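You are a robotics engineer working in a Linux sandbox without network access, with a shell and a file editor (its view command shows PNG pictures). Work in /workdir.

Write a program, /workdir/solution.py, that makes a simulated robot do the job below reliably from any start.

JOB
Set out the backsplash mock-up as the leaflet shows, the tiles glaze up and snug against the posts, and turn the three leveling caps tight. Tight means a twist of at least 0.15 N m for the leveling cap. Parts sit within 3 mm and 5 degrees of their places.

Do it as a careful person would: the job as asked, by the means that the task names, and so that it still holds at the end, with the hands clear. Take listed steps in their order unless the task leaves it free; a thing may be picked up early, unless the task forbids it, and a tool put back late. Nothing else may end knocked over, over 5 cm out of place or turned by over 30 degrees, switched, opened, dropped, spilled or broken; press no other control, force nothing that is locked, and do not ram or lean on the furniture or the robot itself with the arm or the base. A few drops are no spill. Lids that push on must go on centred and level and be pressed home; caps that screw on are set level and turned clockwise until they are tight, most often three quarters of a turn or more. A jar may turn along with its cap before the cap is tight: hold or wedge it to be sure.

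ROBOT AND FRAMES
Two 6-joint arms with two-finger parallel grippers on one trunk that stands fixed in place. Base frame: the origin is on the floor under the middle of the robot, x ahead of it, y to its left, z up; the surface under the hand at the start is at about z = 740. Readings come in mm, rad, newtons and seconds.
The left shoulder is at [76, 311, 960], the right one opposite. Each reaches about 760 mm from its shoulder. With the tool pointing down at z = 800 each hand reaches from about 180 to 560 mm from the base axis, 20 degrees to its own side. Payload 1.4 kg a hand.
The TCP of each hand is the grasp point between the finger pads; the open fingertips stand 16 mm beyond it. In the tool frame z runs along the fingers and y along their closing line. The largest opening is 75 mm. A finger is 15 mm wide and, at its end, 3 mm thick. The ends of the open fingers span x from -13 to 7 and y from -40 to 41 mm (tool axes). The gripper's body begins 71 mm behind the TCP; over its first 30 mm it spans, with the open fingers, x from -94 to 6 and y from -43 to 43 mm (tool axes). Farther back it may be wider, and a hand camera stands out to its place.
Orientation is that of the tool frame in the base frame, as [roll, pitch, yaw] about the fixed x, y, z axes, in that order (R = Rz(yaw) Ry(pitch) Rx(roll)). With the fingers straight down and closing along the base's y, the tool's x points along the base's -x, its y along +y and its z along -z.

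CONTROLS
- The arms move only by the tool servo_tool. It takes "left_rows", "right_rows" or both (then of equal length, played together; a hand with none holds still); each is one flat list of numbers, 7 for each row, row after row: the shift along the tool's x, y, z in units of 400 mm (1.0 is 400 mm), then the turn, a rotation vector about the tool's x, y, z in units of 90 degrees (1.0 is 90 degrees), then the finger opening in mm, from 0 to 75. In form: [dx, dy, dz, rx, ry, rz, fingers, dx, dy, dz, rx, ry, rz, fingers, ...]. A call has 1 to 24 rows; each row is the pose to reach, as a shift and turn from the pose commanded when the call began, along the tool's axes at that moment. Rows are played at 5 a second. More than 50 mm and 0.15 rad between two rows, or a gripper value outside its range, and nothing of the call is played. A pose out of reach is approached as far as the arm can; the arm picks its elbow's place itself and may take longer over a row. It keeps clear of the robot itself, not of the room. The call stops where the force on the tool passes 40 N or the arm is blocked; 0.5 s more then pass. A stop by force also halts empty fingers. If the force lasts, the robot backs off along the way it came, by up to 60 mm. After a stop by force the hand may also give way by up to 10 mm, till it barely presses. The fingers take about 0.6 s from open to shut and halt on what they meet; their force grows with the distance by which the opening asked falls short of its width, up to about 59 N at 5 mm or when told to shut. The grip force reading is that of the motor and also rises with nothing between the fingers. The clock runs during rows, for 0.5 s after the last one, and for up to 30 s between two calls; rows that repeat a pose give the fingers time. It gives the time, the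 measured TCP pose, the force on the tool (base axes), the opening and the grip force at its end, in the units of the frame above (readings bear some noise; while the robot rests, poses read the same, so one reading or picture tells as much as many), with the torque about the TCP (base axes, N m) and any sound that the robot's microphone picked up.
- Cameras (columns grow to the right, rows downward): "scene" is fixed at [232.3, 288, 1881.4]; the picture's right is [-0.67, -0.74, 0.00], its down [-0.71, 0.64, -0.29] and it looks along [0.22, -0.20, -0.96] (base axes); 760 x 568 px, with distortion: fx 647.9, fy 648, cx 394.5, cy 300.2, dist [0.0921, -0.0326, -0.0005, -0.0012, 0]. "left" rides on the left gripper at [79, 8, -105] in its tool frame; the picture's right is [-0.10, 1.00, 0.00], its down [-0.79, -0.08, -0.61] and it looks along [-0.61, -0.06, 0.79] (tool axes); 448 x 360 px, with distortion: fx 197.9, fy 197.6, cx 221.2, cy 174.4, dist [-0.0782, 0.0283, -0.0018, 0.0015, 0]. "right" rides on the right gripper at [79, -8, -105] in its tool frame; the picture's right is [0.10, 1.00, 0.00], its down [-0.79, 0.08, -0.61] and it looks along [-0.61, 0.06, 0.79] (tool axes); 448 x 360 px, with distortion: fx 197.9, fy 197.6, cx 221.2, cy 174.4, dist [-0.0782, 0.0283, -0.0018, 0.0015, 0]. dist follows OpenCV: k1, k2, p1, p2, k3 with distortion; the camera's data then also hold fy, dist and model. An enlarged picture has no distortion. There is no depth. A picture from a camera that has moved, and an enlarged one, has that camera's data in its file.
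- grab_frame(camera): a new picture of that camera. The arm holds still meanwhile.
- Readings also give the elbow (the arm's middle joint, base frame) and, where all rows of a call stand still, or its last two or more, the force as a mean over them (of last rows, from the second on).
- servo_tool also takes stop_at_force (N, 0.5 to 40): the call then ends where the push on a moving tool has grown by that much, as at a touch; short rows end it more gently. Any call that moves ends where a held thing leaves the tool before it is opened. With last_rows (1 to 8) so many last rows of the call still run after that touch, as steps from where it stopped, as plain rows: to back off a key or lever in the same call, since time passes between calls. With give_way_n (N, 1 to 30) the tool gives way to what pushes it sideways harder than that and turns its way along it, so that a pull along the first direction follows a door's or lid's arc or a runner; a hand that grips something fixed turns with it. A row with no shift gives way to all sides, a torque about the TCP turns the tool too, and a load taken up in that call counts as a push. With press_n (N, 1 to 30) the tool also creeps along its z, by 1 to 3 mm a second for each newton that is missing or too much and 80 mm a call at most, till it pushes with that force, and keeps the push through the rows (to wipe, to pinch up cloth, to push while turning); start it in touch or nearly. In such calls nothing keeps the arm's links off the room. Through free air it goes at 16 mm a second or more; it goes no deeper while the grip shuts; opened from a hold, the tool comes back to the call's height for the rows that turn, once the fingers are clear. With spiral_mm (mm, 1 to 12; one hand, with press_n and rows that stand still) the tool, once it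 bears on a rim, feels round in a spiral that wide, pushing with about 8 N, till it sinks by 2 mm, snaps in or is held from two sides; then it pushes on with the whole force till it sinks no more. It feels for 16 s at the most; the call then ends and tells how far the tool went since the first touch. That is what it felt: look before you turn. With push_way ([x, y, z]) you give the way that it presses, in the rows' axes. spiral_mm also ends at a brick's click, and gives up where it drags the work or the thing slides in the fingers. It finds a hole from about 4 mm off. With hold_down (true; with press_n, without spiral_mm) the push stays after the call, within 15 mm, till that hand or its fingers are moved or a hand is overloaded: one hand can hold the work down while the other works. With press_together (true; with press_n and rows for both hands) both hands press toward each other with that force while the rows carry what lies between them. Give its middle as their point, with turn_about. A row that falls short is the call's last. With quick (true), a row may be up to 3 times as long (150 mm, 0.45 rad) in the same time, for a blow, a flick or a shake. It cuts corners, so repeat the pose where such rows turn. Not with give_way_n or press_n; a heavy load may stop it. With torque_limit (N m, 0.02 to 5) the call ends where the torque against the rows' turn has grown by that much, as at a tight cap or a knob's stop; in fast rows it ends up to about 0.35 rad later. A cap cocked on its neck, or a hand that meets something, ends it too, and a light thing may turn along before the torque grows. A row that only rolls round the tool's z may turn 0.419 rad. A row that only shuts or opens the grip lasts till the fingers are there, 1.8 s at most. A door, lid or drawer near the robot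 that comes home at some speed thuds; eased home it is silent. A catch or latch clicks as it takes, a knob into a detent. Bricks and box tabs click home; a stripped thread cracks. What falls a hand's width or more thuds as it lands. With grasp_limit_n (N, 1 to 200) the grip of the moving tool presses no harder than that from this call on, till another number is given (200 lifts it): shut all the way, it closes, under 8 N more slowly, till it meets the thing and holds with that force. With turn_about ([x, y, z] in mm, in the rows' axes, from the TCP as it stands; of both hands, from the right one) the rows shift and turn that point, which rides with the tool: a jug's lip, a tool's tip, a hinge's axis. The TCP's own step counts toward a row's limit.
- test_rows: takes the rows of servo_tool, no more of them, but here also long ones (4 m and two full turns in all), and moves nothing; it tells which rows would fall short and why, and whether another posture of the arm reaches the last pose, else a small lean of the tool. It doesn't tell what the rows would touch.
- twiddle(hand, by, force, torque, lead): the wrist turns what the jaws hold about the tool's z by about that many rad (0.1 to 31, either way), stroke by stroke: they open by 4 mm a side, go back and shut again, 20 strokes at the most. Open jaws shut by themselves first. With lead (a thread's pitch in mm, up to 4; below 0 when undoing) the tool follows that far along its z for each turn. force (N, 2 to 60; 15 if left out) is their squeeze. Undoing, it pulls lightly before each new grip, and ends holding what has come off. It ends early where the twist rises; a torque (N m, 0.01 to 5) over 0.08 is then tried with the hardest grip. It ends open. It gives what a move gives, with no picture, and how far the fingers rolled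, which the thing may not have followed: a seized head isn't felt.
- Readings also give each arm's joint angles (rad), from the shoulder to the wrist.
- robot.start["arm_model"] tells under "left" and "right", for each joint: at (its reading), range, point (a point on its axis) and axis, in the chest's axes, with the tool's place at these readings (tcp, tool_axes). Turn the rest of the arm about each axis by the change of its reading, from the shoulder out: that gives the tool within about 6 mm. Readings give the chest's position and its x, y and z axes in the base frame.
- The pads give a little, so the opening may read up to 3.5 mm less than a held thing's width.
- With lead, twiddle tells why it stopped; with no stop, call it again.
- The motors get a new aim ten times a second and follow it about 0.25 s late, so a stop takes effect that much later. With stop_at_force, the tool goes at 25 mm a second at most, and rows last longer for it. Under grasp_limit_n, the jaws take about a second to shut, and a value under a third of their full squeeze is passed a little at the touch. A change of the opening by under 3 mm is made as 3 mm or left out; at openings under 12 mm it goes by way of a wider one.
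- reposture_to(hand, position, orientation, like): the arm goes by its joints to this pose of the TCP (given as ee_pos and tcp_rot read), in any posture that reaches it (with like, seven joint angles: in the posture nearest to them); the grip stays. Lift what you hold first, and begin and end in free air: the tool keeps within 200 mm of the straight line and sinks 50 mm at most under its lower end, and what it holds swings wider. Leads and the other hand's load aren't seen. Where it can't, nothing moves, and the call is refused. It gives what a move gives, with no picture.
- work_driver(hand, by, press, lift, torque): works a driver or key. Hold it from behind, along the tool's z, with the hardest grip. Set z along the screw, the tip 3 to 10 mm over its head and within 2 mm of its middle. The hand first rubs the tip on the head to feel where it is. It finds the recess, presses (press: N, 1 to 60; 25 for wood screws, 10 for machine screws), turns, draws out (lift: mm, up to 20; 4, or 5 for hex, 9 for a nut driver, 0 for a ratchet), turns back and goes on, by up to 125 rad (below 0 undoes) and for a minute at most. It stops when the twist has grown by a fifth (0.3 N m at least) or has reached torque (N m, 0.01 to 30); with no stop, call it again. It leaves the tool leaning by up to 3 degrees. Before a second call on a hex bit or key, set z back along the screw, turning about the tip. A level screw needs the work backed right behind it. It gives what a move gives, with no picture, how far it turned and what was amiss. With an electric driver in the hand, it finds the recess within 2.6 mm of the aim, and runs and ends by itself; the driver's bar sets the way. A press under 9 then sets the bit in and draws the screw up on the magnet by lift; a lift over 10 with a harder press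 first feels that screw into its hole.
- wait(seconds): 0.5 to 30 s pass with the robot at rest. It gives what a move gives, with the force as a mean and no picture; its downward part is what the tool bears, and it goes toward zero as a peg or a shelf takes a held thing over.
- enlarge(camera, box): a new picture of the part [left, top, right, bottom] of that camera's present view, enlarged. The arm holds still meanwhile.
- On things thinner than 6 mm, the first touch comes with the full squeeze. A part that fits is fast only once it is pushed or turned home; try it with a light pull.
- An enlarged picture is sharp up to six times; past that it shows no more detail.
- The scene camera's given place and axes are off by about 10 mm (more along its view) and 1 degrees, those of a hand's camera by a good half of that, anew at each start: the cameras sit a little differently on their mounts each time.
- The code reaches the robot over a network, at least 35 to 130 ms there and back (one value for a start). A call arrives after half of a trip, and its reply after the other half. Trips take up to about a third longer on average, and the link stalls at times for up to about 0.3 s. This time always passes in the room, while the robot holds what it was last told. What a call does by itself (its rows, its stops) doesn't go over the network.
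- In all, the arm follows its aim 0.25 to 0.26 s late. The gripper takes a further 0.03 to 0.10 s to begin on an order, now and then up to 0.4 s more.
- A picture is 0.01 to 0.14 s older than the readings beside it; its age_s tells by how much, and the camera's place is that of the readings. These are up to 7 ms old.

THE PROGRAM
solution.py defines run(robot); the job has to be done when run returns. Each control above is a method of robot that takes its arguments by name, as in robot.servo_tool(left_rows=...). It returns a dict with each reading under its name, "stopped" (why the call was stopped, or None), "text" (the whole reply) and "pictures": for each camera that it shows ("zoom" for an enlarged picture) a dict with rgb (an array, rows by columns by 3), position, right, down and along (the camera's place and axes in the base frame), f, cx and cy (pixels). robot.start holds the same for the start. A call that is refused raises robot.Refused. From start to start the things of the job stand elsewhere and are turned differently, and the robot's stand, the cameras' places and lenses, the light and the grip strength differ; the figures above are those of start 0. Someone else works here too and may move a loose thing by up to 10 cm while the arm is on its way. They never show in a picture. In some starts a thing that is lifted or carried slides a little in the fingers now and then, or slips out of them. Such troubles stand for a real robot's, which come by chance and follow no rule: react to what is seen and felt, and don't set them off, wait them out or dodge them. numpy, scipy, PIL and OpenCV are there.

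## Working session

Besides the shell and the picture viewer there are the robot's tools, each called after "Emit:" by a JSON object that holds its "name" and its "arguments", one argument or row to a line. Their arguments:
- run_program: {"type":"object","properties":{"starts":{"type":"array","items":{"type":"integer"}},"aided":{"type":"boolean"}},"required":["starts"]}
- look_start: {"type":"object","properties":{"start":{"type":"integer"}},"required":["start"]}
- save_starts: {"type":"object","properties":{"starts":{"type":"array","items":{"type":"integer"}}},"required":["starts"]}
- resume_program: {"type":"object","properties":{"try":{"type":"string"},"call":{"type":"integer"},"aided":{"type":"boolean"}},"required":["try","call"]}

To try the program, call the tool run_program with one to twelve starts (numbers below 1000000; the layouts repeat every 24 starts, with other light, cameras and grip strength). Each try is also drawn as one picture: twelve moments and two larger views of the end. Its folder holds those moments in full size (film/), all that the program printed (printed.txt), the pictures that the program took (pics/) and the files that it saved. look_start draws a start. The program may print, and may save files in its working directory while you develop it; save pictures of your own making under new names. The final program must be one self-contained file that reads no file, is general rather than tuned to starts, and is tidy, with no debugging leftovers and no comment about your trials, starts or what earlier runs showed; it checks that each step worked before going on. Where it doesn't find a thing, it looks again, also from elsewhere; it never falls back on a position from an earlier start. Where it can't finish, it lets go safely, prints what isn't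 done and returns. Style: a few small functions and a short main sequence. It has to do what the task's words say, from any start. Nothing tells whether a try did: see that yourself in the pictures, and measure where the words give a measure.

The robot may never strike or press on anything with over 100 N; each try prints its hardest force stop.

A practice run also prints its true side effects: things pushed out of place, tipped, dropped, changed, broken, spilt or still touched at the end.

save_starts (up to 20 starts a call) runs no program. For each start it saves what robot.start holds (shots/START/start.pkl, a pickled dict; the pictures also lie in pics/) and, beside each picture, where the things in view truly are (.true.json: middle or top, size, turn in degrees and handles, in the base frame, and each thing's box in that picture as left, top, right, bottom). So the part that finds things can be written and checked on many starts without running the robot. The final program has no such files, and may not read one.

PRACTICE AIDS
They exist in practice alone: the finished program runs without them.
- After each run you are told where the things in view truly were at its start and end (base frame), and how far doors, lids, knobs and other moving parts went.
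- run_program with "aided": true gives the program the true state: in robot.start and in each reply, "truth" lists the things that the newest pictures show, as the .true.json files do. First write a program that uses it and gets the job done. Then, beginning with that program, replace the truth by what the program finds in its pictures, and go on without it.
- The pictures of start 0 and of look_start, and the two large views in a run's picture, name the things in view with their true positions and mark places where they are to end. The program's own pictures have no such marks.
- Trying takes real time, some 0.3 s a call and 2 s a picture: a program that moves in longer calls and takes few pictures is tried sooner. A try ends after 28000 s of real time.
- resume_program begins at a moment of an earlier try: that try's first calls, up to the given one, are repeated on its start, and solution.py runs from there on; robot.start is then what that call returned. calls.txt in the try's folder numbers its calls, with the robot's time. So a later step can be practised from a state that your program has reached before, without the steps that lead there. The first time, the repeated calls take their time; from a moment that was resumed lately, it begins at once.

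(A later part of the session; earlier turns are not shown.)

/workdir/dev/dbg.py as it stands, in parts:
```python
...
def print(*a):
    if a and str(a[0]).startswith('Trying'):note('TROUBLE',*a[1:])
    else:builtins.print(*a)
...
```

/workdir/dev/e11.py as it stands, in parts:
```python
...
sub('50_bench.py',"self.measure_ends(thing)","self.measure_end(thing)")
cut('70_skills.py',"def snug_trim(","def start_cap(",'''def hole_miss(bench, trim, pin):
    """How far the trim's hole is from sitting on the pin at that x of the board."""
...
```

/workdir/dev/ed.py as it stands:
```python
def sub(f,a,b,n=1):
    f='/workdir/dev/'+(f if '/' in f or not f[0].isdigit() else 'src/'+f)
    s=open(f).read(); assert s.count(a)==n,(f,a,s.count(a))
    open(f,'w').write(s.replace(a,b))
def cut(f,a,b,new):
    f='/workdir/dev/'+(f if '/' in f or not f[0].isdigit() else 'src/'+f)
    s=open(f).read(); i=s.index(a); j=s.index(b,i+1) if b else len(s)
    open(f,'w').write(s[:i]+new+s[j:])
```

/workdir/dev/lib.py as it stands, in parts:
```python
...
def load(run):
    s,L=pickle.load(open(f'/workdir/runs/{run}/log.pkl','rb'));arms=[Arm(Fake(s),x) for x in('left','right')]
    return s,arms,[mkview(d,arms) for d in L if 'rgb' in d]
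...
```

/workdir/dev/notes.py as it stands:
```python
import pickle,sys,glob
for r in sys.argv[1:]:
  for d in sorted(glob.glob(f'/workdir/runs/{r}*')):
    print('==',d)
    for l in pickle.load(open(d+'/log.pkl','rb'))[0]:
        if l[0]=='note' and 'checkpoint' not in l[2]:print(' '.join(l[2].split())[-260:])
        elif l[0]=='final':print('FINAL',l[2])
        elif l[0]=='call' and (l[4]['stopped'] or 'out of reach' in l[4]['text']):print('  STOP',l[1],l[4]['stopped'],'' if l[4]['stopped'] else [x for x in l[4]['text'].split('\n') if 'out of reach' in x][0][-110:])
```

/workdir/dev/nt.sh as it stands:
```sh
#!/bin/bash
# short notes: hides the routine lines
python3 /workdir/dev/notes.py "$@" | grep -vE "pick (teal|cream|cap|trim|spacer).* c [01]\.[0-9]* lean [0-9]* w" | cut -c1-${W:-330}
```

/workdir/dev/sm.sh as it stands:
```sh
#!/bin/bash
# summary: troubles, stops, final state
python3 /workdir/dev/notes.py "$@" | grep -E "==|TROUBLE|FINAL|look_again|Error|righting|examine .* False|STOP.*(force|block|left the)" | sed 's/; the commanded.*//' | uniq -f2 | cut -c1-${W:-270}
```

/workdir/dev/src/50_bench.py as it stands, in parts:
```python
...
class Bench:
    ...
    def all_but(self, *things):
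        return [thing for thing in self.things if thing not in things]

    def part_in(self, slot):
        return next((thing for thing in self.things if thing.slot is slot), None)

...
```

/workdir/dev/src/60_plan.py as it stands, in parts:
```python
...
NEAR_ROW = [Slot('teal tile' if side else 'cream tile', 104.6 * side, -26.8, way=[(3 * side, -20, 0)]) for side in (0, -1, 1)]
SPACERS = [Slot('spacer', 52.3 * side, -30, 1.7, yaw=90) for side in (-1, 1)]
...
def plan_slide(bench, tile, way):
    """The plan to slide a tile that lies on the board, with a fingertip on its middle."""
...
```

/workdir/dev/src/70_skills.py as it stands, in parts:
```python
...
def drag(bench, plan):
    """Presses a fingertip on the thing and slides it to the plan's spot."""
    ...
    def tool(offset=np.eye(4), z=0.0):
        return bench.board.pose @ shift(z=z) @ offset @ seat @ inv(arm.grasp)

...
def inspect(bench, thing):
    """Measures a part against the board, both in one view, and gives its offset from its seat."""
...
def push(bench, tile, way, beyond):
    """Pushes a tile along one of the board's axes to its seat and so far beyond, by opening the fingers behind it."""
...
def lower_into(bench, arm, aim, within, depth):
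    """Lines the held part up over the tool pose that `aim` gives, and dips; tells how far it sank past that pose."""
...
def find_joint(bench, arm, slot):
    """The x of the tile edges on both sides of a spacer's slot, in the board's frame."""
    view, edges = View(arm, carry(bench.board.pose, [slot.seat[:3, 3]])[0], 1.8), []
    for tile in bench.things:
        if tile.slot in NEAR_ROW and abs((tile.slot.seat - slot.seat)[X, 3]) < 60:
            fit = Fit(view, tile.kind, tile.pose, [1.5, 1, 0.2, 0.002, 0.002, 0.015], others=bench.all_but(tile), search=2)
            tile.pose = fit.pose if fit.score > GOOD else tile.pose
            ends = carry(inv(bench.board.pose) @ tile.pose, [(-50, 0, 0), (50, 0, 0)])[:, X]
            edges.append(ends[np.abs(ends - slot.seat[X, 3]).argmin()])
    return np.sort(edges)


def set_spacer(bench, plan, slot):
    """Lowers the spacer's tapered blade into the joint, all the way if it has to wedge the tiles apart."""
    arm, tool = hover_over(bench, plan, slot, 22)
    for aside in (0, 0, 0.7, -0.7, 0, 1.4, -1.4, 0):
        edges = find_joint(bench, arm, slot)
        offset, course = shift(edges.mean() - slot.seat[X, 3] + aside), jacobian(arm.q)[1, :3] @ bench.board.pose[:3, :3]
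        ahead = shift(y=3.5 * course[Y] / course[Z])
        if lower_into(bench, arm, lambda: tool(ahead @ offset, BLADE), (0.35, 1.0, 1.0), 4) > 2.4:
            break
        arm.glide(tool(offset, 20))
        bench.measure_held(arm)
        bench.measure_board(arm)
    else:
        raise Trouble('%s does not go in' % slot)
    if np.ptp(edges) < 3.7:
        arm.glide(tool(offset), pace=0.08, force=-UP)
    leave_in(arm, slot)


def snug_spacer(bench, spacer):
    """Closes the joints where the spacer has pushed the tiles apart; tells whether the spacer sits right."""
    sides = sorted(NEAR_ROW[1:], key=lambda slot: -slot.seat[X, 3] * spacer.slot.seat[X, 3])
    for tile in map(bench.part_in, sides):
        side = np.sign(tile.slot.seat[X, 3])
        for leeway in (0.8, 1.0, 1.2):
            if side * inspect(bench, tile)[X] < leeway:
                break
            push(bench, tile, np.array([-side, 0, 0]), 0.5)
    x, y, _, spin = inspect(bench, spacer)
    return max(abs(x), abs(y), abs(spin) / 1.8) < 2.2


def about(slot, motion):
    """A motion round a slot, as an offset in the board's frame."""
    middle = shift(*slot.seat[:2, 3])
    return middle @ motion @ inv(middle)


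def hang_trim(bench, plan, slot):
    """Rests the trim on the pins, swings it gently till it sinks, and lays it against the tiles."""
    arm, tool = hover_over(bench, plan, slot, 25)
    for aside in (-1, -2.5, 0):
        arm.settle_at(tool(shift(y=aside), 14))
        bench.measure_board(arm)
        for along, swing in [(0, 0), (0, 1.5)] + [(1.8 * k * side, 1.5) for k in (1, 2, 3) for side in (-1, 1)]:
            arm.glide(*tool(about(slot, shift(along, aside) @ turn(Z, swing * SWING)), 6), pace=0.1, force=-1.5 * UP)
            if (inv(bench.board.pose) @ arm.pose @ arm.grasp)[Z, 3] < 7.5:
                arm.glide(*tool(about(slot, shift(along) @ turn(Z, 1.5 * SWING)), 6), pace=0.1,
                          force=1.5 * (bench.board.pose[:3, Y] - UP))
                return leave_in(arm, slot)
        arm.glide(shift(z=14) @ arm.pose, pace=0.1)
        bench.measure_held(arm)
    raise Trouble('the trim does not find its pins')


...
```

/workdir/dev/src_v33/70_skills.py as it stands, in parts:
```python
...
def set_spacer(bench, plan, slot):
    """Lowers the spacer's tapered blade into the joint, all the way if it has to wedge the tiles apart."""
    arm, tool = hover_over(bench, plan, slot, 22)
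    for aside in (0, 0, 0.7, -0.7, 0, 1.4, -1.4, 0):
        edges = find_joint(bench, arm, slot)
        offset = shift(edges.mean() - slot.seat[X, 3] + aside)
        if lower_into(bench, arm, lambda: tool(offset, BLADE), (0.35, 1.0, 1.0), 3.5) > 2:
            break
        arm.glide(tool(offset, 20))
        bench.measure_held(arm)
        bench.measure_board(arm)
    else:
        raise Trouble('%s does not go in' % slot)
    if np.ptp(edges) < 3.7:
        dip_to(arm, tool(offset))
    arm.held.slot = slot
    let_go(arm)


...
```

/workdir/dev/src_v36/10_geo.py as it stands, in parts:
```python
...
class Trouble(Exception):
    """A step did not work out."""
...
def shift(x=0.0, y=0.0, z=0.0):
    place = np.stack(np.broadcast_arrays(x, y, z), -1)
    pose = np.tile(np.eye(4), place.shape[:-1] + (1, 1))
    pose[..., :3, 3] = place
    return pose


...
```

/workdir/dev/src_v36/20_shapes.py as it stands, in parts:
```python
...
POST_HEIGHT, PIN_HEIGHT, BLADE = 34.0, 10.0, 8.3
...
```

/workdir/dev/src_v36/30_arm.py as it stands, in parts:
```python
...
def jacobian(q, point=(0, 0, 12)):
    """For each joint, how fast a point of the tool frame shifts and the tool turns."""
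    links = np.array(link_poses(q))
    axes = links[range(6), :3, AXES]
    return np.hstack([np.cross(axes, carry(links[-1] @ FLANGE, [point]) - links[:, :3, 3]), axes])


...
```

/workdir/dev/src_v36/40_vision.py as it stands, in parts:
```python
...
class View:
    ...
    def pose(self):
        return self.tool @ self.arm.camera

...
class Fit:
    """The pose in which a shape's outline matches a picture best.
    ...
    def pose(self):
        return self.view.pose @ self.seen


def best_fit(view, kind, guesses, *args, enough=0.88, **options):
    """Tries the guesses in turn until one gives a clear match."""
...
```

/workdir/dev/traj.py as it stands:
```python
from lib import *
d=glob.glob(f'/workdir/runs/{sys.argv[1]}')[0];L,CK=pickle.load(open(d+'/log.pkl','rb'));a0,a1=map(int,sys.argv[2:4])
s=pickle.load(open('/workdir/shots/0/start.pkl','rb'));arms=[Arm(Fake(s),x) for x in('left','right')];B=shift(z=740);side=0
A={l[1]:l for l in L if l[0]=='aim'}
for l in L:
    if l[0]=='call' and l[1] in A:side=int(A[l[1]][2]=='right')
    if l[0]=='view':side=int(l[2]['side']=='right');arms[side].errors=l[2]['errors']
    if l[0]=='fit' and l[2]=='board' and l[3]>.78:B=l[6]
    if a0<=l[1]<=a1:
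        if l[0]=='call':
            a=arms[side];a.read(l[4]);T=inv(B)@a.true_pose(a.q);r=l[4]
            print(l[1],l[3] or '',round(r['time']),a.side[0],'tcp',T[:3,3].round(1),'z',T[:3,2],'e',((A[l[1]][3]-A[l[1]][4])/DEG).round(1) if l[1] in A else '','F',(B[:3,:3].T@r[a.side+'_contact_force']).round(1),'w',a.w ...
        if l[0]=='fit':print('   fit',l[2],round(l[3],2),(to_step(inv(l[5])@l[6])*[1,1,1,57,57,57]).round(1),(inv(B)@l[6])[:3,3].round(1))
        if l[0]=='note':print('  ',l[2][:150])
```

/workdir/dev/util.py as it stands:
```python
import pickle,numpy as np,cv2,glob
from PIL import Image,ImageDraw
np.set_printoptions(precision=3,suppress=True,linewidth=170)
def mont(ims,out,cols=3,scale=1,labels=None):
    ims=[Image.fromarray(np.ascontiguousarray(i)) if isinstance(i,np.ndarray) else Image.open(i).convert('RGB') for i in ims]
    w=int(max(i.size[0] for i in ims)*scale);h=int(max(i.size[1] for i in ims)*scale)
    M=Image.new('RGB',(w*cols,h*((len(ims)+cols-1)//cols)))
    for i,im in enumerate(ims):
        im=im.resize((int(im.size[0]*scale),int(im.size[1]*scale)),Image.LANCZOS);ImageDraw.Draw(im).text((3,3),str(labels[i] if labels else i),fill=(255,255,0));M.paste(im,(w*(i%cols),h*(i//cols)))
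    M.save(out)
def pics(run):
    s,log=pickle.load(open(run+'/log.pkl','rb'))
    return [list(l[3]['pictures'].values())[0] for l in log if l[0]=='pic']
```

```bash
cd /workdir/dev; ./sm.sh 037;  W=150 ./nt.sh 037_start30 | grep -v "checkpoint\|plan_turn" | awk '/find_joint/{f=1} f' | sed 's/true-me.*//' | head -60
```

```text
== /workdir/runs/037_start25
FINAL te 0.0,0.2,z0,1 | te 0.0,0.2,z0,0 | ha -0.2,1.2,z0,0 | ha 0.2,0.2,z0,0 | cr 0.0,-0.2,z0,0 | te -1.0,-0.2,z0,0 | te 1.0,-0.2,z0,0 | sp 0.3,1.0,z2,0 | sp 0.7,0.0,z2,0 | tr -0.0,0.0,z0,0 | ca 0.0,0.0,z10 | ca 0.0,0.0,z10 | ca 0.0,0.0,z10
== /workdir/runs/037_start29
  STOP 718 stopped in row 5 (left hand): the held thing left the tool
  STOP 903 stopped in row 19 (right hand): the held thing left the tool
FINAL te -0.1,1.0,z0,0 | te -0.0,0.4,z0,0 | ha 0.7,1.7,z0,-1 | ha 0.2,-0.3,z0,0 | cr 1.1,0.7,z0,0 | te -1.0,0.4,z0,0 | te 0.1,0.1,z0,0 | sp 1.3,1.8,z2,0 | sp 0.7,-0.9,z2,0 | tr -0.1,1.0,z0,0 | ca 0.0,0.0,z10 | ca -0.0,0.6,z10 | ca 0.1,0.4,z10
== /workdir/runs/037_start30
FINAL te -0.5,0.1,z0,0 | te -0.5,0.3,z0,0 | ha -0.8,-0.5,z0,0 | ha -0.3,0.9,z0,0 | cr -4.5,-0.1,z0,0 | te -0.5,-1.4,z0,0 | te -1.4,1.0,z0,0 | sp -- | sp -4.8,3.2,z2,0 | tr -- | ca -- | ca -- | ca --
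== /workdir/runs/037_start31
  STOP 353 stopped in row 4 (left hand): the held thing left the tool
[353 t697] TROUBLE the teal tile is not in the fingers
[534 t1072] TROUBLE the trim does not find its pins
  STOP 907 stopped in row 24 (right hand): the held thing left the tool
FINAL te 0.7,-0.2,z0,0 | te 1.0,0.6,z0,0 | ha 0.4,0.3,z0,0 | ha 1.4,0.1,z0,-1 | cr 0.1,-0.3,z0,0 | te -1.1,0.1,z0,0 | te 1.4,0.4,z0,0 | sp 0.1,-0.4,z2,0 | sp 0.7,-0.8,z2,3 | tr -0.1,0.9,z0,0 | ca 0.0,-0.0,z10 | ca 0.8,0.2,z10 | ca 0.2,-0.3,z10
== /workdir/runs/037_start33
[882 t1835] TROUBLE the cap is not where it was
FINAL te -0.5,0.3,z0,1 | te -0.5,1.1,z0,0 | ha 0.3,-0.1,z0,0 | ha 0.7,0.5,z0,0 | cr 0.5,-0.2,z0,0 | te 0.5,-1.0,z0,1 | te 1.5,0.6,z0,0 | sp 0.8,-0.9,z2,0 | sp 1.2,-0.1,z2,1 | tr 1.0,1.0,z0,0 | ca 0.0,0.0,z10 | ca -0.0,-0.8,z10 | ca 0.0,0.8,z10
== /workdir/runs/037_start34
FINAL te -0.3,-0.1,z0,1 | te -0.0,-0.4,z0,0 | ha 0.3,-0.7,z0,0 | ha 0.4,0.2,z0,0 | cr 0.1,-0.3,z0,0 | te 0.8,-1.1,z0,0 | te 1.4,0.4,z0,1 | sp 1.0,-0.5,z2,1 | sp 0.6,-1.8,z2,0 | tr 0.8,-0.2,z0,0 | ca 0.0,0.0,z10 | ca 0.7,-0.8,z10 | ca 0.3,0.7,z10
[362 t675] find_joint [49.6 54.3]
[372 t689] lower_into 4.59 [ 53.6 -30.3 5.3] [-1. -0.7 -0. ]
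[378 t696] inspect teal tile [105. -27.] [ 0.7 0.3 -0.1 -0.3] 
[383 t709] inspect teal tile [-105. -27.] [-0.5 0.1 -0.1 0.2] 
[386 t712] inspect spacer [ 52. -30.] [ 1.4 2.4 0.1 -0.3] 
[399 t737] find_joint [49.6 55.3]
[410 t753] lower_into 1.96 [ 52.3 -28.7 8. ] [-0.7 0.3 0. ]
[414 t755] find_joint [49. 55.3]
[422 t767] lower_into 3.91 [ 50.8 -30.2 6.1] [-0.8 0.9 0.1]
[428 t774] inspect teal tile [105. -27.] [ 1. 0.6 -0.2 -0.2] 
[437 t793] push [-1. 0.] [('r', 23)]
[443 t800] inspect teal tile [105. -27.] [-2.4 -0.9 0.1 -0.2] 
[448 t812] inspect teal tile [-105. -27.] [-0.5 0.1 0. 0.2] 
[451 t815] inspect spacer [ 52. -30.] [-1.3 3.1 0.1 -0.1] 
[464 t839] find_joint [47.9 52.4]
[472 t850] lower_into 2.38 [ 48.6 -31.2 7.6] [-0.9 0.5 0.1]
[476 t852] find_joint [47.3 52.4]
[486 t866] lower_into 5.56 [ 48.3 -31.1 4.4] [-0.4 0.5 0. ]
[492 t874] inspect teal tile [105. -27.] [-1.8 0.5 -0.2 -0.2] 
[495 t877] inspect teal tile [-105. -27.] [-0.5 0.2 0. 0.1] 
[498 t880] inspect spacer [ 52. -30.] [-3.4 1.2 0.1 -0.5] 
[511 t905] find_joint [45.1 52.8]
[520 t918] lower_into 3.84 [ 48. -30.1 6.2] [-0.5 0.2 0. ]
[526 t926] inspect teal tile [105. -27.] [-1.9 0.4 -0.2 -0.2] 
[529 t929] inspect teal tile [-105. -27.] [-0.9 0.2 -0.2 -0.1] 
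[540 t944] push [1. 0.] [('l', 19)]
[543 t947] inspect teal tile [-105. -27.] [-0. 0. 0. -0.] 
[546 t950] inspect spacer [ 52. -30.] [-2.7 2.5 0.1 -0.2] 
[560 t988] find_joint [45.8 52.7]
[568 t1000] lower_into 3.99 [ 47.7 -29.6 6. ] [-1.1 0.1 0.2]
[574 t1008] inspect teal tile [105. -27.] [-1.9 0.5 -0.1 -0.2] 
[577 t1011] inspect teal tile [-105. -27.] [-0.1 0. -0.1 -0.1] 
[580 t1014] inspect spacer [ 52. -30.] [-2.4 2.7 0.1 0.4] 
[592 t1038] find_joint [45.8 52.7]
[602 t1053] lower_into 3.60 [ 48. -30.6 6.4] [-0.8 0.3 0.3]
[608 t1061] inspect teal tile [105. -27.] [-1.9 0.4 -0.2 -0.2] 
[611 t1064] inspect teal tile [-105. -27.] [-0.2 0.1 -0.2 -0.1] 
[614 t1067] inspect spacer [ 52. -30.] [-3.9 2.4 0.1 -0.1] 
[628 t1094] find_joint [45.3 52.7]
[640 t1110] lower_into 4.89 [ 48.9 -29.8 5.1] [-0.7 0. -0.1]
[646 t1118] inspect teal tile [105. -27.] [-1.9 0.5 -0.1 -0.2] 
[649 t1121] inspect teal tile [-105. -27.] [-0.5 0.1 -0.2 -0.1] 
[652 t1124] inspect spacer [ 52. -30.] [-3.5 1.7 0.1 -0.1] 
[667 t1154] find_joint [44.9 52.7]
[675 t1165] lower_into 2.05 [ 47.3 -30.7 8. ] [-0.2 0.6 0. ]
[679 t1167] find_joint [44.9 52.7]
[686 t1176] lower_into 3.59 [ 47.6 -30.5 6.4] [-0.5 0.6 0.1]
[692 t1184] inspect teal tile [105. -27.] [-1.7 0.5 -0.1 -0.2] 
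[695 t1188] inspect teal tile [-105. -27.] [-1. 0.1 -0.2 -0.2] 
[704 t1200] push [1. 0.] [('l', 21)]
[707 t1203] inspect teal tile [-105. -27.] [ 0. -0. -0. -0.2] 
[710 t1206] inspect spacer [ 52. -30.] [-3.7 3.9 0.1 -0.5] 
FINAL te -0.5,0.1,z0,0 | te -0.5,0.3,z0,0 | ha -0.8,-0.5,z0,0 | ha -0.3,0.9,z0,0 | cr -4.5,-0.1,z0,0 | te -0.5,-1.4,z0,0 | te -1.4,1.0,z0,0 | sp -- | 
```

```bash
cd /workdir/dev; cat > t41.py <<'E'
from lib import *
import re
for run in sorted(glob.glob('/workdir/runs/03[5-7]_*')):
    L,CK=pickle.load(open(run+'/log.pkl','rb'));out=[];lo=None;sc=None
    for l in L:
        if l[0]=='fit' and l[2]=='spacer' and l[6][2,3]>775:sc=l[3];tilt=l[6]
        if l[0]=='note':
            t=l[2];num=lambda s:[float(x) for x in re.findall(r'-?\d+\.?\d*',s)]
            if 'pick spacer' in t:lean=num(t.split('lean')[1])[:2]
            if 'lower_into' in t:lo=num(t.split('lower_into')[1]);s0=sc
            if 'inspect spacer' in t and lo:
                x=num(t.split('spacer')[1]);out.append('[L%d w%d s%.2f z%.0f r%.1f dx%.1f dy%.1f]'%(*lean,s0,lo[3],lo[4],x[0]+x[2]-lo[1],x[1]+x[3]-lo[2]));lo=None
    print(run[-10:],*out)
E
python3 t41.py; python3 traj.py 037_start30 360 375 | cut -c1-150
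```

```text
035_start3 [L5 w11 s0.94 z7 r-0.1 dx2.4 dy-1.6] [L5 w11 s0.91 z7 r0.6 dx1.5 dy-0.2]
035_start4 [L50 w17 s0.85 z6 r-0.4 dx-0.8 dy0.6] [L25 w17 s0.96 z3 r-0.9 dx-1.2 dy1.4]
035_start6 [L15 w11 s0.94 z4 r-1.3 dx-2.2 dy0.5] [L40 w11 s0.94 z4 r-1.1 dx0.0 dy2.0]
035_start7 [L40 w11 s0.96 z5 r-0.5 dx0.0 dy0.8] [L40 w16 s0.81 z4 r-1.1 dx-0.9 dy1.2]
036_start0 [L10 w10 s0.92 z4 r-0.8 dx-1.3 dy3.4] [L45 w11 s0.65 z5 r-1.0 dx-3.6 dy2.9]
36_start10 [L20 w17 s0.98 z7 r-0.0 dx0.9 dy1.2] [L5 w11 s0.94 z5 r-0.6 dx0.7 dy2.3]
36_start11 [L35 w11 s0.96 z6 r-0.2 dx-1.8 dy1.2] [L40 w10 s0.95 z7 r-0.1 dx0.2 dy3.6] [L15 w11 s0.95 z6 r-0.5 dx-1.1 dy0.6]
036_start2 [L15 w11 s0.79 z5 r-1.0 dx-0.3 dy0.6] [L55 w10 s0.60 z5 r-0.8 dx0.6 dy5.0] [L5 w11 s0.94 z4 r-1.1 dx-0.1 dy0.4]
036_start8 [L5 w10 s0.94 z6 r-0.8 dx0.8 dy1.2] [L45 w10 s0.93 z3 r-0.9 dx-0.2 dy3.6] [L5 w11 s0.95 z7 r-1.3 dx1.0 dy-0.2]
036_start9 [L20 w11 s0.93 z7 r-0.9 dx-2.6 dy4.0] [L20 w11 s0.92 z7 r-0.6 dx-1.6 dy0.3] [L25 w11 s0.95 z4 r-1.0 dx0.6 dy3.7]
37_start25 [L50 w11 s0.82 z6 r-1.0 dx0.8 dy0.5] [L35 w10 s0.94 z7 r-0.5 dx-0.5 dy3.0] [L10 w11 s0.94 z5 r-0.7 dx1.5 dy1.1]
37_start29 [L5 w11 s0.94 z5 r-1.4 dx-1.5 dy1.2] [L10 w11 s0.94 z7 r-0.2 dx-0.1 dy1.4]
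37_start30 [L15 w11 s0.91 z5 r-1.0 dx-0.2 dy2.7] [L5 w11 s0.95 z6 r-0.8 dx-0.1 dy3.3] [L5 w11 s0.95 z4 r-0.4 dx0.3 dy2.3] [L5 w11 s0.93 z6 r-0.5 dx1.3 dy2.6] [L10 w11 s0.93 z6 r-1.1 dx1.9 dy2.3] [L5 w11 s0.94 z6 r-0.8 dx0.1 dy3.0] [L5 w11 s0.93 z5 r-0.7 dx-0.4 dy1.5] [L5 w11 s0.94 z6 r-0.5 dx0.7 dy4.4]
37_start31 [L40 w10 s0.87 z6 r-0.9 dx-1.8 dy1.2] [L40 w18 s0.72 z6 r-0.5 dx-1.9 dy1.3]
37_start33 [L20 w11 s0.93 z6 r-0.9 dx-0.7 dy1.3] [L25 w11 s0.94 z6 r-0.6 dx1.0 dy3.3] [L20 w11 s0.90 z5 r-0.7 dx4.2 dy1.1]
37_start34 [L20 w16 s0.99 z7 r-0.3 dx0.7 dy-0.2] [L5 w10 s0.94 z5 r-1.1 dx2.4 dy3.6]
   fit spacer 0.91 [-0.5 -0.7 -0.4 -0.1 -0.2 -0. ] [ 53.  -31.6  20.6]
   fit board 0.98 [-0.7  0.8  0.3  0.   0.  -0.1] [ 0. -0.  0.]
   fit teal tile 0.89 [ 0.3  0.1  0.1 -0.   0.  -0. ] [104.3 -26.5   0. ]
   fit cream tile 0.93 [-0.2 -0.  -0.2 -0.1 -0.  -0.2] [ -0.4 -26.4  -0.1]
   [362 t675] find_joint [49.6 54.3]
363  678 r tcp [ 54.  -35.1  39.7] z [ 0.01  0.25 -0.97] e [ 0.1 -0.3 -0.1  0.  -0.1 -0.1] F [-3.1  3.2 -1.6] w 11.0 q [ 0.72  0.92 -0.41  0.85 -0.15 
364  680 r tcp [ 51.9 -34.   58. ] z [ 0.01  0.25 -0.97] e [ 0.  -0.3 -0.1  0.2  0.   0. ] F [-3.   3.4  0.2] w 11.0 q [ 0.72  0.9  -0.45  0.91 -0.15 
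365  681 r tcp [ 52.  -35.2  43.6] z [ 0.01  0.25 -0.97] e [-0.  -0.  -0.2 -0.   0.   0.1] F [ 6.  -6.2  0.5] w 11.0 q [ 0.72  0.92 -0.42  0.86 -0.15 
   fit board 0.98 [-0.5 -0.9 -0.2  0.   0.   0.1] [0. 0. 0.]
367  683 r tcp [ 52.2 -33.3  43.7] z [ 0.    0.25 -0.97] e [ 0.1 -0.  -0.2 -0.2 -0.2  0. ] F [ 2.8 -3.9  0. ] w 11.0 q [ 0.72  0.92 -0.42  0.86 -0.15 
368  684 r tcp [ 50.2 -32.8  43.8] z [-0.    0.25 -0.97] e [-0.  -0.1 -0.   0.  -0.2 -0.1] F [ 1.5 -1.7 -0.2] w 11.0 q [ 0.72  0.92 -0.42  0.85 -0.15 
369  685 r tcp [ 51.3 -32.3  43.7] z [ 0.    0.26 -0.97] e [ 0.  -0.1 -0.1  0.2  0.   0.1] F [ 0.1  0.5 -0.1] w 11.0 q [ 0.72  0.92 -0.42  0.85 -0.15 
370  687 r tcp [ 52.7 -33.7  37.8] z [ 0.01  0.24 -0.97] e [ 0.1  0.9 -0.1  0.2 -0.1  0.1] F [ 0.2 -0.   2.3] w 11.0 q [ 0.72  0.93 -0.42  0.85 -0.15 
371  688 r tcp [ 54.1 -34.1  34.9] z [ 0.01  0.24 -0.97] e [ 0.1  0.9 -0.1  0.1 -0.   0.1] F [-3.5  2.9  1.2] w 11.0 q [ 0.72  0.94 -0.42  0.86 -0.15 
372  689 r tcp [ 54.  -34.6  34.7] z [ 0.01  0.24 -0.97] e [ 0.1 -0.1  0.  -0.1 -0.   0.1] F [ 2.1 -1.7 -0.7] w 11.0 q [ 0.72  0.94 -0.42  0.86 -0.15 
   [372 t689] lower_into 4.59 [ 53.6 -30.3   5.3] [-1.  -0.7 -0. ]
373  690 r tcp [ 54.  -34.7  34.7] z [ 0.01  0.24 -0.97] e [-0.  0. -0.  0.  0. -0.] F [-0.5 -0.5 -0. ] w 11.0 q [ 0.72  0.94 -0.42  0.86 -0.15  0.67]
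374  691 r tcp [ 54.1 -34.6  34.6] z [ 0.01  0.24 -0.97] e [ 0.  0. -0.  0.  0.  0.] F [-0.1 -0.3 -0.4] w 22.0 q [ 0.72  0.94 -0.42  0.86 -0.15  0.67]
375  693 r tcp [ 54.9 -35.1  63.5] z [ 0.02  0.24 -0.97] e [-0.  -0.1 -0.1 -0.1  0.1 -0. ] F [-4.2  4.4 -0.5] w 22.0 q [ 0.72  0.91 -0.48  0.95 -0.15 
```

```bash
cd /workdir/dev; cat > e12.py <<'E'
from ed import *
sub('70_skills.py',"""        offset, course = shift(edges.mean() - slot.seat[X, 3] + aside), jacobian(arm.q)[1, :3] @ bench.board.pose[:3, :3]
        ahead = shift(y=3.5 * course[Y] / course[Z])
        if lower_into(bench, arm, lambda: tool(ahead @ offset, BLADE), (0.35, 1.0, 1.0), 4) > 2.4:
""","""        offset = shift(edges.mean() - slot.seat[X, 3] + aside)
        if lower_into(bench, arm, lambda: tool(offset, BLADE), (0.35, 1.0, 1.0), 4) > 2.4:
""")
sub('70_skills.py',"""            fit = Fit(view, tile.kind, tile.pose, [1.5, 1, 0.2, 0.002, 0.002, 0.015], others=bench.all_but(tile), search=2)
""","""            fit = best_fit(view, tile.kind, tile.pose @ shift((0, 2, -2, 4, -4, 6, -6)), [1.5, 1, 0.2, 0.002, 0.002, 0.015],
                           others=bench.all_but(tile), search=2)
""")
cut('70_skills.py',"def snug_spacer(","def about(",'''def open_joint(bench, slot):
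    """Slides the outer tile away where the joint has got too narrow for its spacer."""
    side = np.sign(slot.seat[X, 3])
    middle, outer = bench.part_in(NEAR_ROW[0]), bench.part_in(NEAR_ROW[1 if side < 0 else 2])
    for _ in range(3):
        if side * (inspect(bench, middle) - inspect(bench, outer))[X] < 1.8:
            break
        drag(bench, plan_slide(bench, outer, (3 * side, 0, 0)))


def close_row(bench):
    """Pushes the near row against the posts, and from its ends against the spacers, the worst fault first."""
    for leeway in np.arange(0.8, 1.7, 0.1):
        faults = []
        for tile in map(bench.part_in, NEAR_ROW):
            (x, y, _, spin), side = inspect(bench, tile), np.sign(tile.slot.seat[X, 3])
            faults += [(side * x, tile, (-side, 0, 0), 0), (max(-y, abs(spin)) - 0.5, tile, (0, 1, 0), 2.5)]
        fault, tile, way, beyond = max(faults, key=lambda fault: fault[0])
        if fault < leeway:
            return
        push(bench, tile, np.array(way), beyond)
    raise Trouble('the near row does not close up')


def snug_spacer(bench, spacer):
    """Makes room for the other spacer or, once both are in, closes up the row; tells whether this one sits right."""
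    other = next(slot for slot in SPACERS if slot is not spacer.slot)
    if bench.part_in(other):
        close_row(bench)
    else:
        open_joint(bench, other)
    x, y, _, spin = inspect(bench, spacer)
    return max(abs(x) if bench.part_in(other) else 0, abs(y), abs(spin) / 1.8) < 2.2


''')
E
python3 e12.py; python3 traj.py 037_start31 490 536 | grep -v "fit board" | cut -c1-120 | head -50; python3 tl.py 037_start31 485 570 trim; python3 notes.py 037 | grep "hole_miss\|tighten" | cut -c1-170
```

```text
490  952 r tcp [  4.7 -59.6  52.1] z [-0.57 -0.01 -0.82] e [-0.  -0.6 -0.1 -0.2  0.4 -0. ] F [-0.4 -0.1 -2.1] w 13.0 q [
491  954 r tcp [  5.9 -62.   35.6] z [-0.56 -0.02 -0.83] e [ 0.  -0.7 -0.  -0.9  0.4  0. ] F [-0.1 -1.4 -0.3] w 13.0 q [
493  956 r tcp [  7.5 -64.9  31.4] z [-0.56 -0.02 -0.83] e [-0.1  0.7  1.2 -2.3 -0.1  0.1] F [-0.3  3.9  4.7] w 13.0 q [
494  960 r tcp [  7.4 -62.6  31. ] z [-0.57 -0.01 -0.82] e [ 0.   0.6  1.  -1.5 -0.4 -0.2] F [-1.   2.3  5.4] w 13.0 q [
495  964 r tcp [  5.7 -61.1  31.1] z [-0.57 -0.01 -0.82] e [ 0.1  0.6  0.9 -0.9 -0.5 -0.1] F [-0.1  2.   4.5] w 13.0 q [
496  968 r tcp [  6.1 -60.6  31.2] z [-0.58 -0.01 -0.82] e [-0.2  0.5  1.  -0.5 -0.8 -0.2] F [-0.3  2.3  3.1] w 13.0 q [
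497  972 r tcp [  3.6 -61.1  30.9] z [-0.58 -0.   -0.82] e [ 0.1  0.8  0.5 -0.4 -0.6 -0.1] F [0.1 2.8 5.3] w 13.0 q [ 0.
498  976 r tcp [  6.5 -60.9  30.7] z [-0.59 -0.   -0.81] e [-0.2  0.6  0.5  0.3 -1.2 -0.3] F [ 0.6 -4.4  1.1] w 13.0 q [
499  980 r tcp [  1.2 -61.5  30.9] z [-0.58 -0.   -0.82] e [ 0.1  0.9  0.1  0.1 -0.7 -0.3] F [ 0.7 -0.4  2.5] w 13.0 q [
500  984 r tcp [  7.1 -60.9  31. ] z [-0.59 -0.   -0.81] e [-0.3  0.6  0.6  0.2 -1.2 -0.3] F [-0.   3.4  1.3] w 13.0 q [
501  987 r tcp [  8.5 -63.6  40.3] z [-0.58 -0.01 -0.81] e [ 0.  -0.7 -0.2 -0.2  0.3 -0.1] F [-0.   1.1 -1.2] w 13.0 q [
   fit trim 0.97 [-0.3  0.1  0.2  0.   1.5 -0.3] [  1.1 -64.4  18.7]
   [502 t987] held [0.97] [-0.3  0.1  0.2  0.   1.5 -0.3]
503  989 r tcp [  9.4 -64.1  31.7] z [-0.59 -0.01 -0.81] e [-0.  -0.4 -0.2 -0.3  0.6  0.2] F [ 1.2 -3.3 -2.3] w 13.0 q [
504  991 r tcp [  8.3 -63.2  48.1] z [-0.59 -0.01 -0.81] e [ 0.  -0.6 -0.4  0.   0.5  0.3] F [ 0.8  1.3 -1.5] w 13.0 q [
505  993 r tcp [  7.5 -65.1  32.1] z [-0.59 -0.02 -0.81] e [-0.1 -0.7 -0.2 -0.5  0.5  0.3] F [ 0.5  1.5 -1.9] w 13.0 q [
506  994 r tcp [  6.1 -62.3  51.7] z [-0.59 -0.02 -0.81] e [ 0.1 -0.6 -0.  -0.6  0.4  0.1] F [-0.   1.6 -1.2] w 13.0 q [
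507  996 r tcp [  6.4 -64.   33.7] z [-0.59 -0.02 -0.81] e [ 0.  -0.7 -0.3 -0.4  0.4  0.1] F [ 0.8 -0.2 -2. ] w 13.0 q [
509  999 r tcp [  8.3 -65.2  31. ] z [-0.59 -0.02 -0.8 ] e [ 0.1  0.7  1.  -1.9 -0.6  0.2] F [0.4 1.3 4.6] w 13.0 q [ 0.
510  1003 r tcp [  7.3 -62.8  30.7] z [-0.59 -0.01 -0.8 ] e [ 0.   0.8  0.6 -0.6 -0.4 -0.3] F [-0.4  0.   2.6] w 13.0 q 
511  1007 r tcp [  5.4 -61.5  30.5] z [-0.6 -0.  -0.8] e [ 0.   0.8  0.5 -0.1 -0.4 -0.2] F [ 1.  -0.4  3.4] w 13.0 q [ 0
512  1010 r tcp [  7.2 -61.3  30.5] z [-0.6 -0.  -0.8] e [-0.1  0.7  0.6  0.  -0.7 -0. ] F [0.6 1.2 2.6] w 13.0 q [ 0.39
513  1014 r tcp [  3.5 -62.1  30.5] z [-0.6  0.  -0.8] e [ 0.   0.9  0.2  0.2 -0.4 -0.5] F [ 0.2 -1.9  2. ] w 13.0 q [ 0
514  1019 r tcp [  7.3 -62.   30.6] z [-0.61 -0.   -0.8 ] e [-0.2  0.8  0.3  0.5 -1.1 -0.2] F [ 0.6 -3.3  0.6] w 13.0 q 
515  1023 r tcp [  1.5 -61.5  30.4] z [-0.6 -0.  -0.8] e [ 0.1  0.7  0.6 -0.1 -0.8 -0.2] F [ 1.1 -4.5  2.7] w 13.0 q [ 0
516  1027 r tcp [  8.6 -61.5  30.6] z [-0.61 -0.01 -0.8 ] e [-0.2  0.5  0.7  0.1 -1.1 -0.4] F [-1.5  4.1  3.7] w 13.0 q 
517  1030 r tcp [  8.5 -63.8  40. ] z [-0.6  -0.01 -0.8 ] e [-0.1 -0.7 -0.2  0.   0.2 -0.2] F [-0.4  3.4  0.3] w 13.0 q 
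   fit trim 0.98 [-0.2  0.   0.2  0.   1.3  0.1] [  1.6 -64.3  18.8]
519  1031 r tcp [  8.8 -62.6  31.5] z [-0.61 -0.01 -0.8 ] e [-0.1 -0.3 -0.2 -0.4  0.5 -0. ] F [-0.6  1.4 -1.8] w 13.0 q 
520  1034 r tcp [  7.4 -59.2  49.7] z [-0.61 -0.01 -0.79] e [-0.2 -0.6 -0.  -0.3  0.4  0.1] F [-1.3  4.4 -1.6] w 13.0 q 
521  1035 r tcp [  9.3 -62.3  31.7] z [-0.61 -0.02 -0.8 ] e [-0.  -0.6 -0.4 -0.5  0.4  0. ] F [-0.4 -1.7 -2.2] w 13.0 q 
522  1037 r tcp [  7.2 -56.9  52.5] z [-0.61 -0.01 -0.79] e [-0.1 -0.4 -0.1 -0.2  0.5 -0.1] F [-0.3  4.  -0.8] w 13.0 q 
523  1039 r tcp [  7.3 -60.   34. ] z [-0.6  -0.02 -0.8 ] e [-0.1 -0.7 -0.  -0.8  0.4  0.1] F [ 0.  -0.  -3.1] w 13.0 q 
525  1042 r tcp [  7.6 -61.6  30.9] z [-0.61 -0.01 -0.79] e [ 0.   0.8  1.  -1.5 -0.2  0.1] F [ 0.6 -1.4  4.6] w 13.0 q 
526  1045 r tcp [  7.8 -60.8  31.1] z [-0.61 -0.01 -0.79] e [-0.   0.9  0.8 -1.  -0.3 -0.3] F [-0.3  3.7  3.6] w 13.0 q 
527  1049 r tcp [  6.6 -61.   30.9] z [-0.61 -0.01 -0.79] e [ 0.1  1.   0.5 -0.9 -0.3 -0.1] F [ 0.7 -2.1  3.3] w 13.0 q 
528  1053 r tcp [  8.7 -60.5  30.9] z [-0.61 -0.   -0.79] e [-0.   0.9  0.5 -0.5 -0.5 -0.3] F [-0.7 -2.9  2.8] w 13.0 q 
529  1057 r tcp [  4.7 -61.4  30.3] z [-0.61 -0.01 -0.79] e [ 0.1  0.8  0.5 -0.7 -0.6 -0.3] F [ 1.3 -3.3  3. ] w 13.0 q 
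530  1061 r tcp [  8.6 -61.   30.3] z [-0.62 -0.01 -0.78] e [-0.   0.5  0.8 -0.7 -1.2 -0.2] F [ 0.5 -2.9  4. ] w 13.0 q 
531  1065 r tcp [  2.4 -61.   30.3] z [-0.62 -0.01 -0.79] e [ 0.2  0.7  0.8 -1.  -0.9 -0.1] F [ 1.  -0.6  3.4] w 13.0 q 
532  1069 r tcp [  9.  -61.7  30.2] z [-0.63 -0.01 -0.78] e [-0.2  0.7  0.3 -0.  -1.4 -0.3] F [ 0.6 -0.6  0.8] w 13.0 q 
533  1072 r tcp [  9.6 -64.6  40. ] z [-0.62 -0.02 -0.78] e [-0.1 -0.6 -0.2 -0.3  0.3 -0.1] F [ 1.1 -5.7 -0. ] w 13.0 q 
   fit trim 0.97 [-0.4  0.1  0.  -0.   1.6 -0.1] [  2.2 -65.5  19. ]
   [534 t1072] held [0.97] [-0.4  0.1  0.  -0.   1.6 -0.1]
   [534 t1072] TROUBLE the trim does not find its pins
535  1074 r tcp [  33.1 -153.7   19.9] z [-0.61 -0.1  -0.78] e [-0.1 -0.5 -0.2 -0.4  0.8  0.4] F [ 0.5  1.3 -2. ] w 13.0
536  1077 r tcp [  31.4 -153.4   -1.1] z [-0.62 -0.1  -0.78] e [-0.2  0.5  0.2 -1.8  0.3  0. ] F [1.  2.4 3.9] w 13.0 q 
485 [([423.0, -88.0, 788.0], -86.0, 1)]
492 [([425.0, -83.0, 782.0], -86.0, 1)]
502 [([424.0, -84.0, 787.0], -86.0, 1)]
508 [([424.0, -83.0, 780.0], -86.0, 1)]
518 [([423.0, -84.0, 786.0], -85.0, 1)]
524 [([428.0, -83.0, 781.0], -86.0, 1)]
534 [([423.0, -84.0, 787.0], -85.0, 1)]
541 [([335.0, -114.0, 745.0], -79.0, 0)]
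553 [([425.0, -82.0, 789.0], -85.0, 1)]
558 [([424.0, -85.0, 781.0], -86.0, 1)]
568 [([427.0, -86.0, 769.0], -86.0, 0)]
[496 t981] hole_miss -165.00 [-0.5 0.8 0. ] tilt 0.00
[500 t991] hole_miss 165.00 [-0.6 0.7 0. ] tilt 0.00
[632 t1324] tighten 12.0/12 10.4/10 9.5/9 9.0/8 6.9/7 6.0/6 4.6/5 3.2/3 2.3/2 1.0/1 0.0/0 0.3/0 0.2/0 T true 0.00 131.00 0
[742 t1606] tighten 11.3/11 9.2/10 7.6/9 6.6/8 5.3/6 4.0/5 2.7/4 1.6/3 0.0/1 0.0/0 0.0/0 T true 0.00 58.00 0
[855 t1892] tighten 12.0/11 12.0/10 10.7/9 9.0/8 7.8/6 7.1/5 6.1/4 4.6/3 1.6/1 1.3/0 1.7/0 1.2/0 T true 0.00 101.00 0
[530 t1018] hole_miss -165.00 [ 1.7 -1.9 6.4] tilt 2.00
[534 t1028] hole_miss 165.00 [0. 0.4 0. ] tilt 2.00
[548 t1057] hole_miss -165.00 [-0. 0.3 0. ] tilt 0.00
[552 t1066] hole_miss 165.00 [-0.3 0.8 0. ] tilt 0.00
[663 t1345] tighten 11.3/11 9.6/10 8.1/9 7.4/8 5.7/6 4.7/5 3.0/4 1.8/3 0.9/1 0.0/0 0.0/0 T true 0.00 76.00 0
[793 t1644] tighten 12.0/11 10.5/10 9.2/9 9.5/9 8.6/8 7.6/7 6.2/6 4.9/4 3.9/3 2.8/2 1.4/1 0.5/0 0.0/0 0.5/0 T true 0.00 -14.00 0
[912 t1939] tighten 12.0/11 11.0/10 10.6/9 8.6/8 6.8/7 6.0/5 4.7/4 3.0/3 1.9/2 0.8/0 0.7/0 0.5/0 T true 0.00 72.00 0
[569 t1142] hole_miss -165.00 [-0.3 0.7 0. ] tilt 0.00
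[573 t1153] hole_miss 165.00 [-0.6 0.7 0. ] tilt 0.00
[683 t1428] tighten 11.1/12 9.5/10 8.4/9 7.5/8 6.3/7 3.8/5 3.7/4 2.5/3 1.1/2 0.0/0 0.0/0 T true 0.00 152.00 0
[802 t1743] tighten 11.7/11 10.1/11 9.2/10 8.8/9 7.8/8 6.7/7 5.7/6 5.3/5 4.1/4 3.1/3 2.0/2 1.5/1 0.2/1 0.0/0 0.0/0 T true 0.00 -116.00 0
[916 t2034] tighten 12.0/11 10.4/10 9.2/9 8.4/8 6.8/7 5.4/5 4.4/4 3.1/3 1.0/2 0.8/0 0.0/0 0.5/0 T true 0.00 -100.00 0
[606 t1179] hole_miss -165.00 [-0.3 0.7 0. ] tilt 0.00
[610 t1190] hole_miss 165.00 [-0.2 0.8 0. ] tilt 0.00
[750 t1508] tighten 11.8/11 10.8/11 10.3/10 9.4/9 8.6/8 7.6/7 6.8/7 6.2/6 5.2/5 4.2/4 3.3/3 2.7/2 1.6/2 0.9/1 0.2/0 0.0/0 0.1/0 T true 0.00 -26.00 0
[879 t1825] tighten 12.0/11 10.9/10 10.1/9 8.9/8 8.2/7 7.2/6 6.3/5 5.5/4 4.2/3 3.3/2 2.1/1 1.3/0 0.1/0 0.6/0 0.1/0 T true 0.00 141.00 0
[1009 t2141] tighten 11.7/11 10.4/11 9.4/10 8.3/9 7.9/8 7.0/7 5.7/6 5.1/5 3.7/4 3.2/3 2.1/2 0.6/1 0.2/0 0.0/0 0.0/0 T true 0.00 -170.00 0
[600 t1105] hole_miss -165.00 [ 0.5 -5.2 6.6] tilt 2.00
[604 t1115] hole_miss 165.00 [-0.5 0.2 0. ] tilt 2.00
[617 t1142] hole_miss -165.00 [-0.8 0.3 0. ] tilt 0.00
[621 t1152] hole_miss 165.00 [-0.5 0.3 0. ] tilt 0.00
[744 t1487] tighten 12.0/11 10.9/10 9.3/9 8.7/8 7.1/7 5.7/5 4.8/4 3.2/3 2.3/2 0.5/0 0.7/0 0.7/0 T true 0.00 20.00 0
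[854 t1781] tighten 12.0/11 10.2/10 9.5/9 8.2/8 6.4/7 5.5/5 3.9/4 2.6/3 1.8/2 0.5/0 0.0/0 0.0/0 T true 0.00 -179.00 0
[965 t2081] tighten 12.0/11 11.0/10 9.2/9 7.9/8 7.2/7 6.3/6 5.5/5 4.3/4 2.9/3 1.7/2 1.3/1 0.0/0 0.0/0 T true 0.00 82.00 0
```

```bash
cd /workdir/dev; cat > e13.py <<'E'
from ed import *
sub('70_skills.py',"""    for aside in (-1, -2.5, 0):
""","""    for aside, steps in ((-1, 3), (-2.5, 5), (0, 5)):
""")
sub('70_skills.py',"[(1.8 * k * side, 1.5) for k in (1, 2, 3) for side in (-1, 1)]","[(1.8 * (k + 1) * side, 1.5) for k in range(steps) for side in (-1, 1)]")
E
python3 e13.py; ls /workdir/runs/037_start34 /workdir/runs/037_start34/film; ls /workdir/runs/037_start34/pics | tail -3; head -c 600 /workdir/runs/037_start34/printed.txt; df -h /workdir | tail -1; du -sh /workdir/runs
```

```text
/workdir/runs/037_start34:
calls.txt
film
film.png
log.pkl
pics
printed.txt
solution.py

/workdir/runs/037_start34/film:
00_0s.png
01_51s.png
02_101s.png
03_206s.png
04_327s.png
05_512s.png
06_750s.png
07_926s.png
08_1147s.png
09_1494s.png
10_1841s.png
11_2090s.png
990_zoom.png
996_zoom.json
996_zoom.png
calls 968 t 2090.2
/dev/vda        252G  4.4G   77G   6% /
2.8G	/workdir/runs
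```

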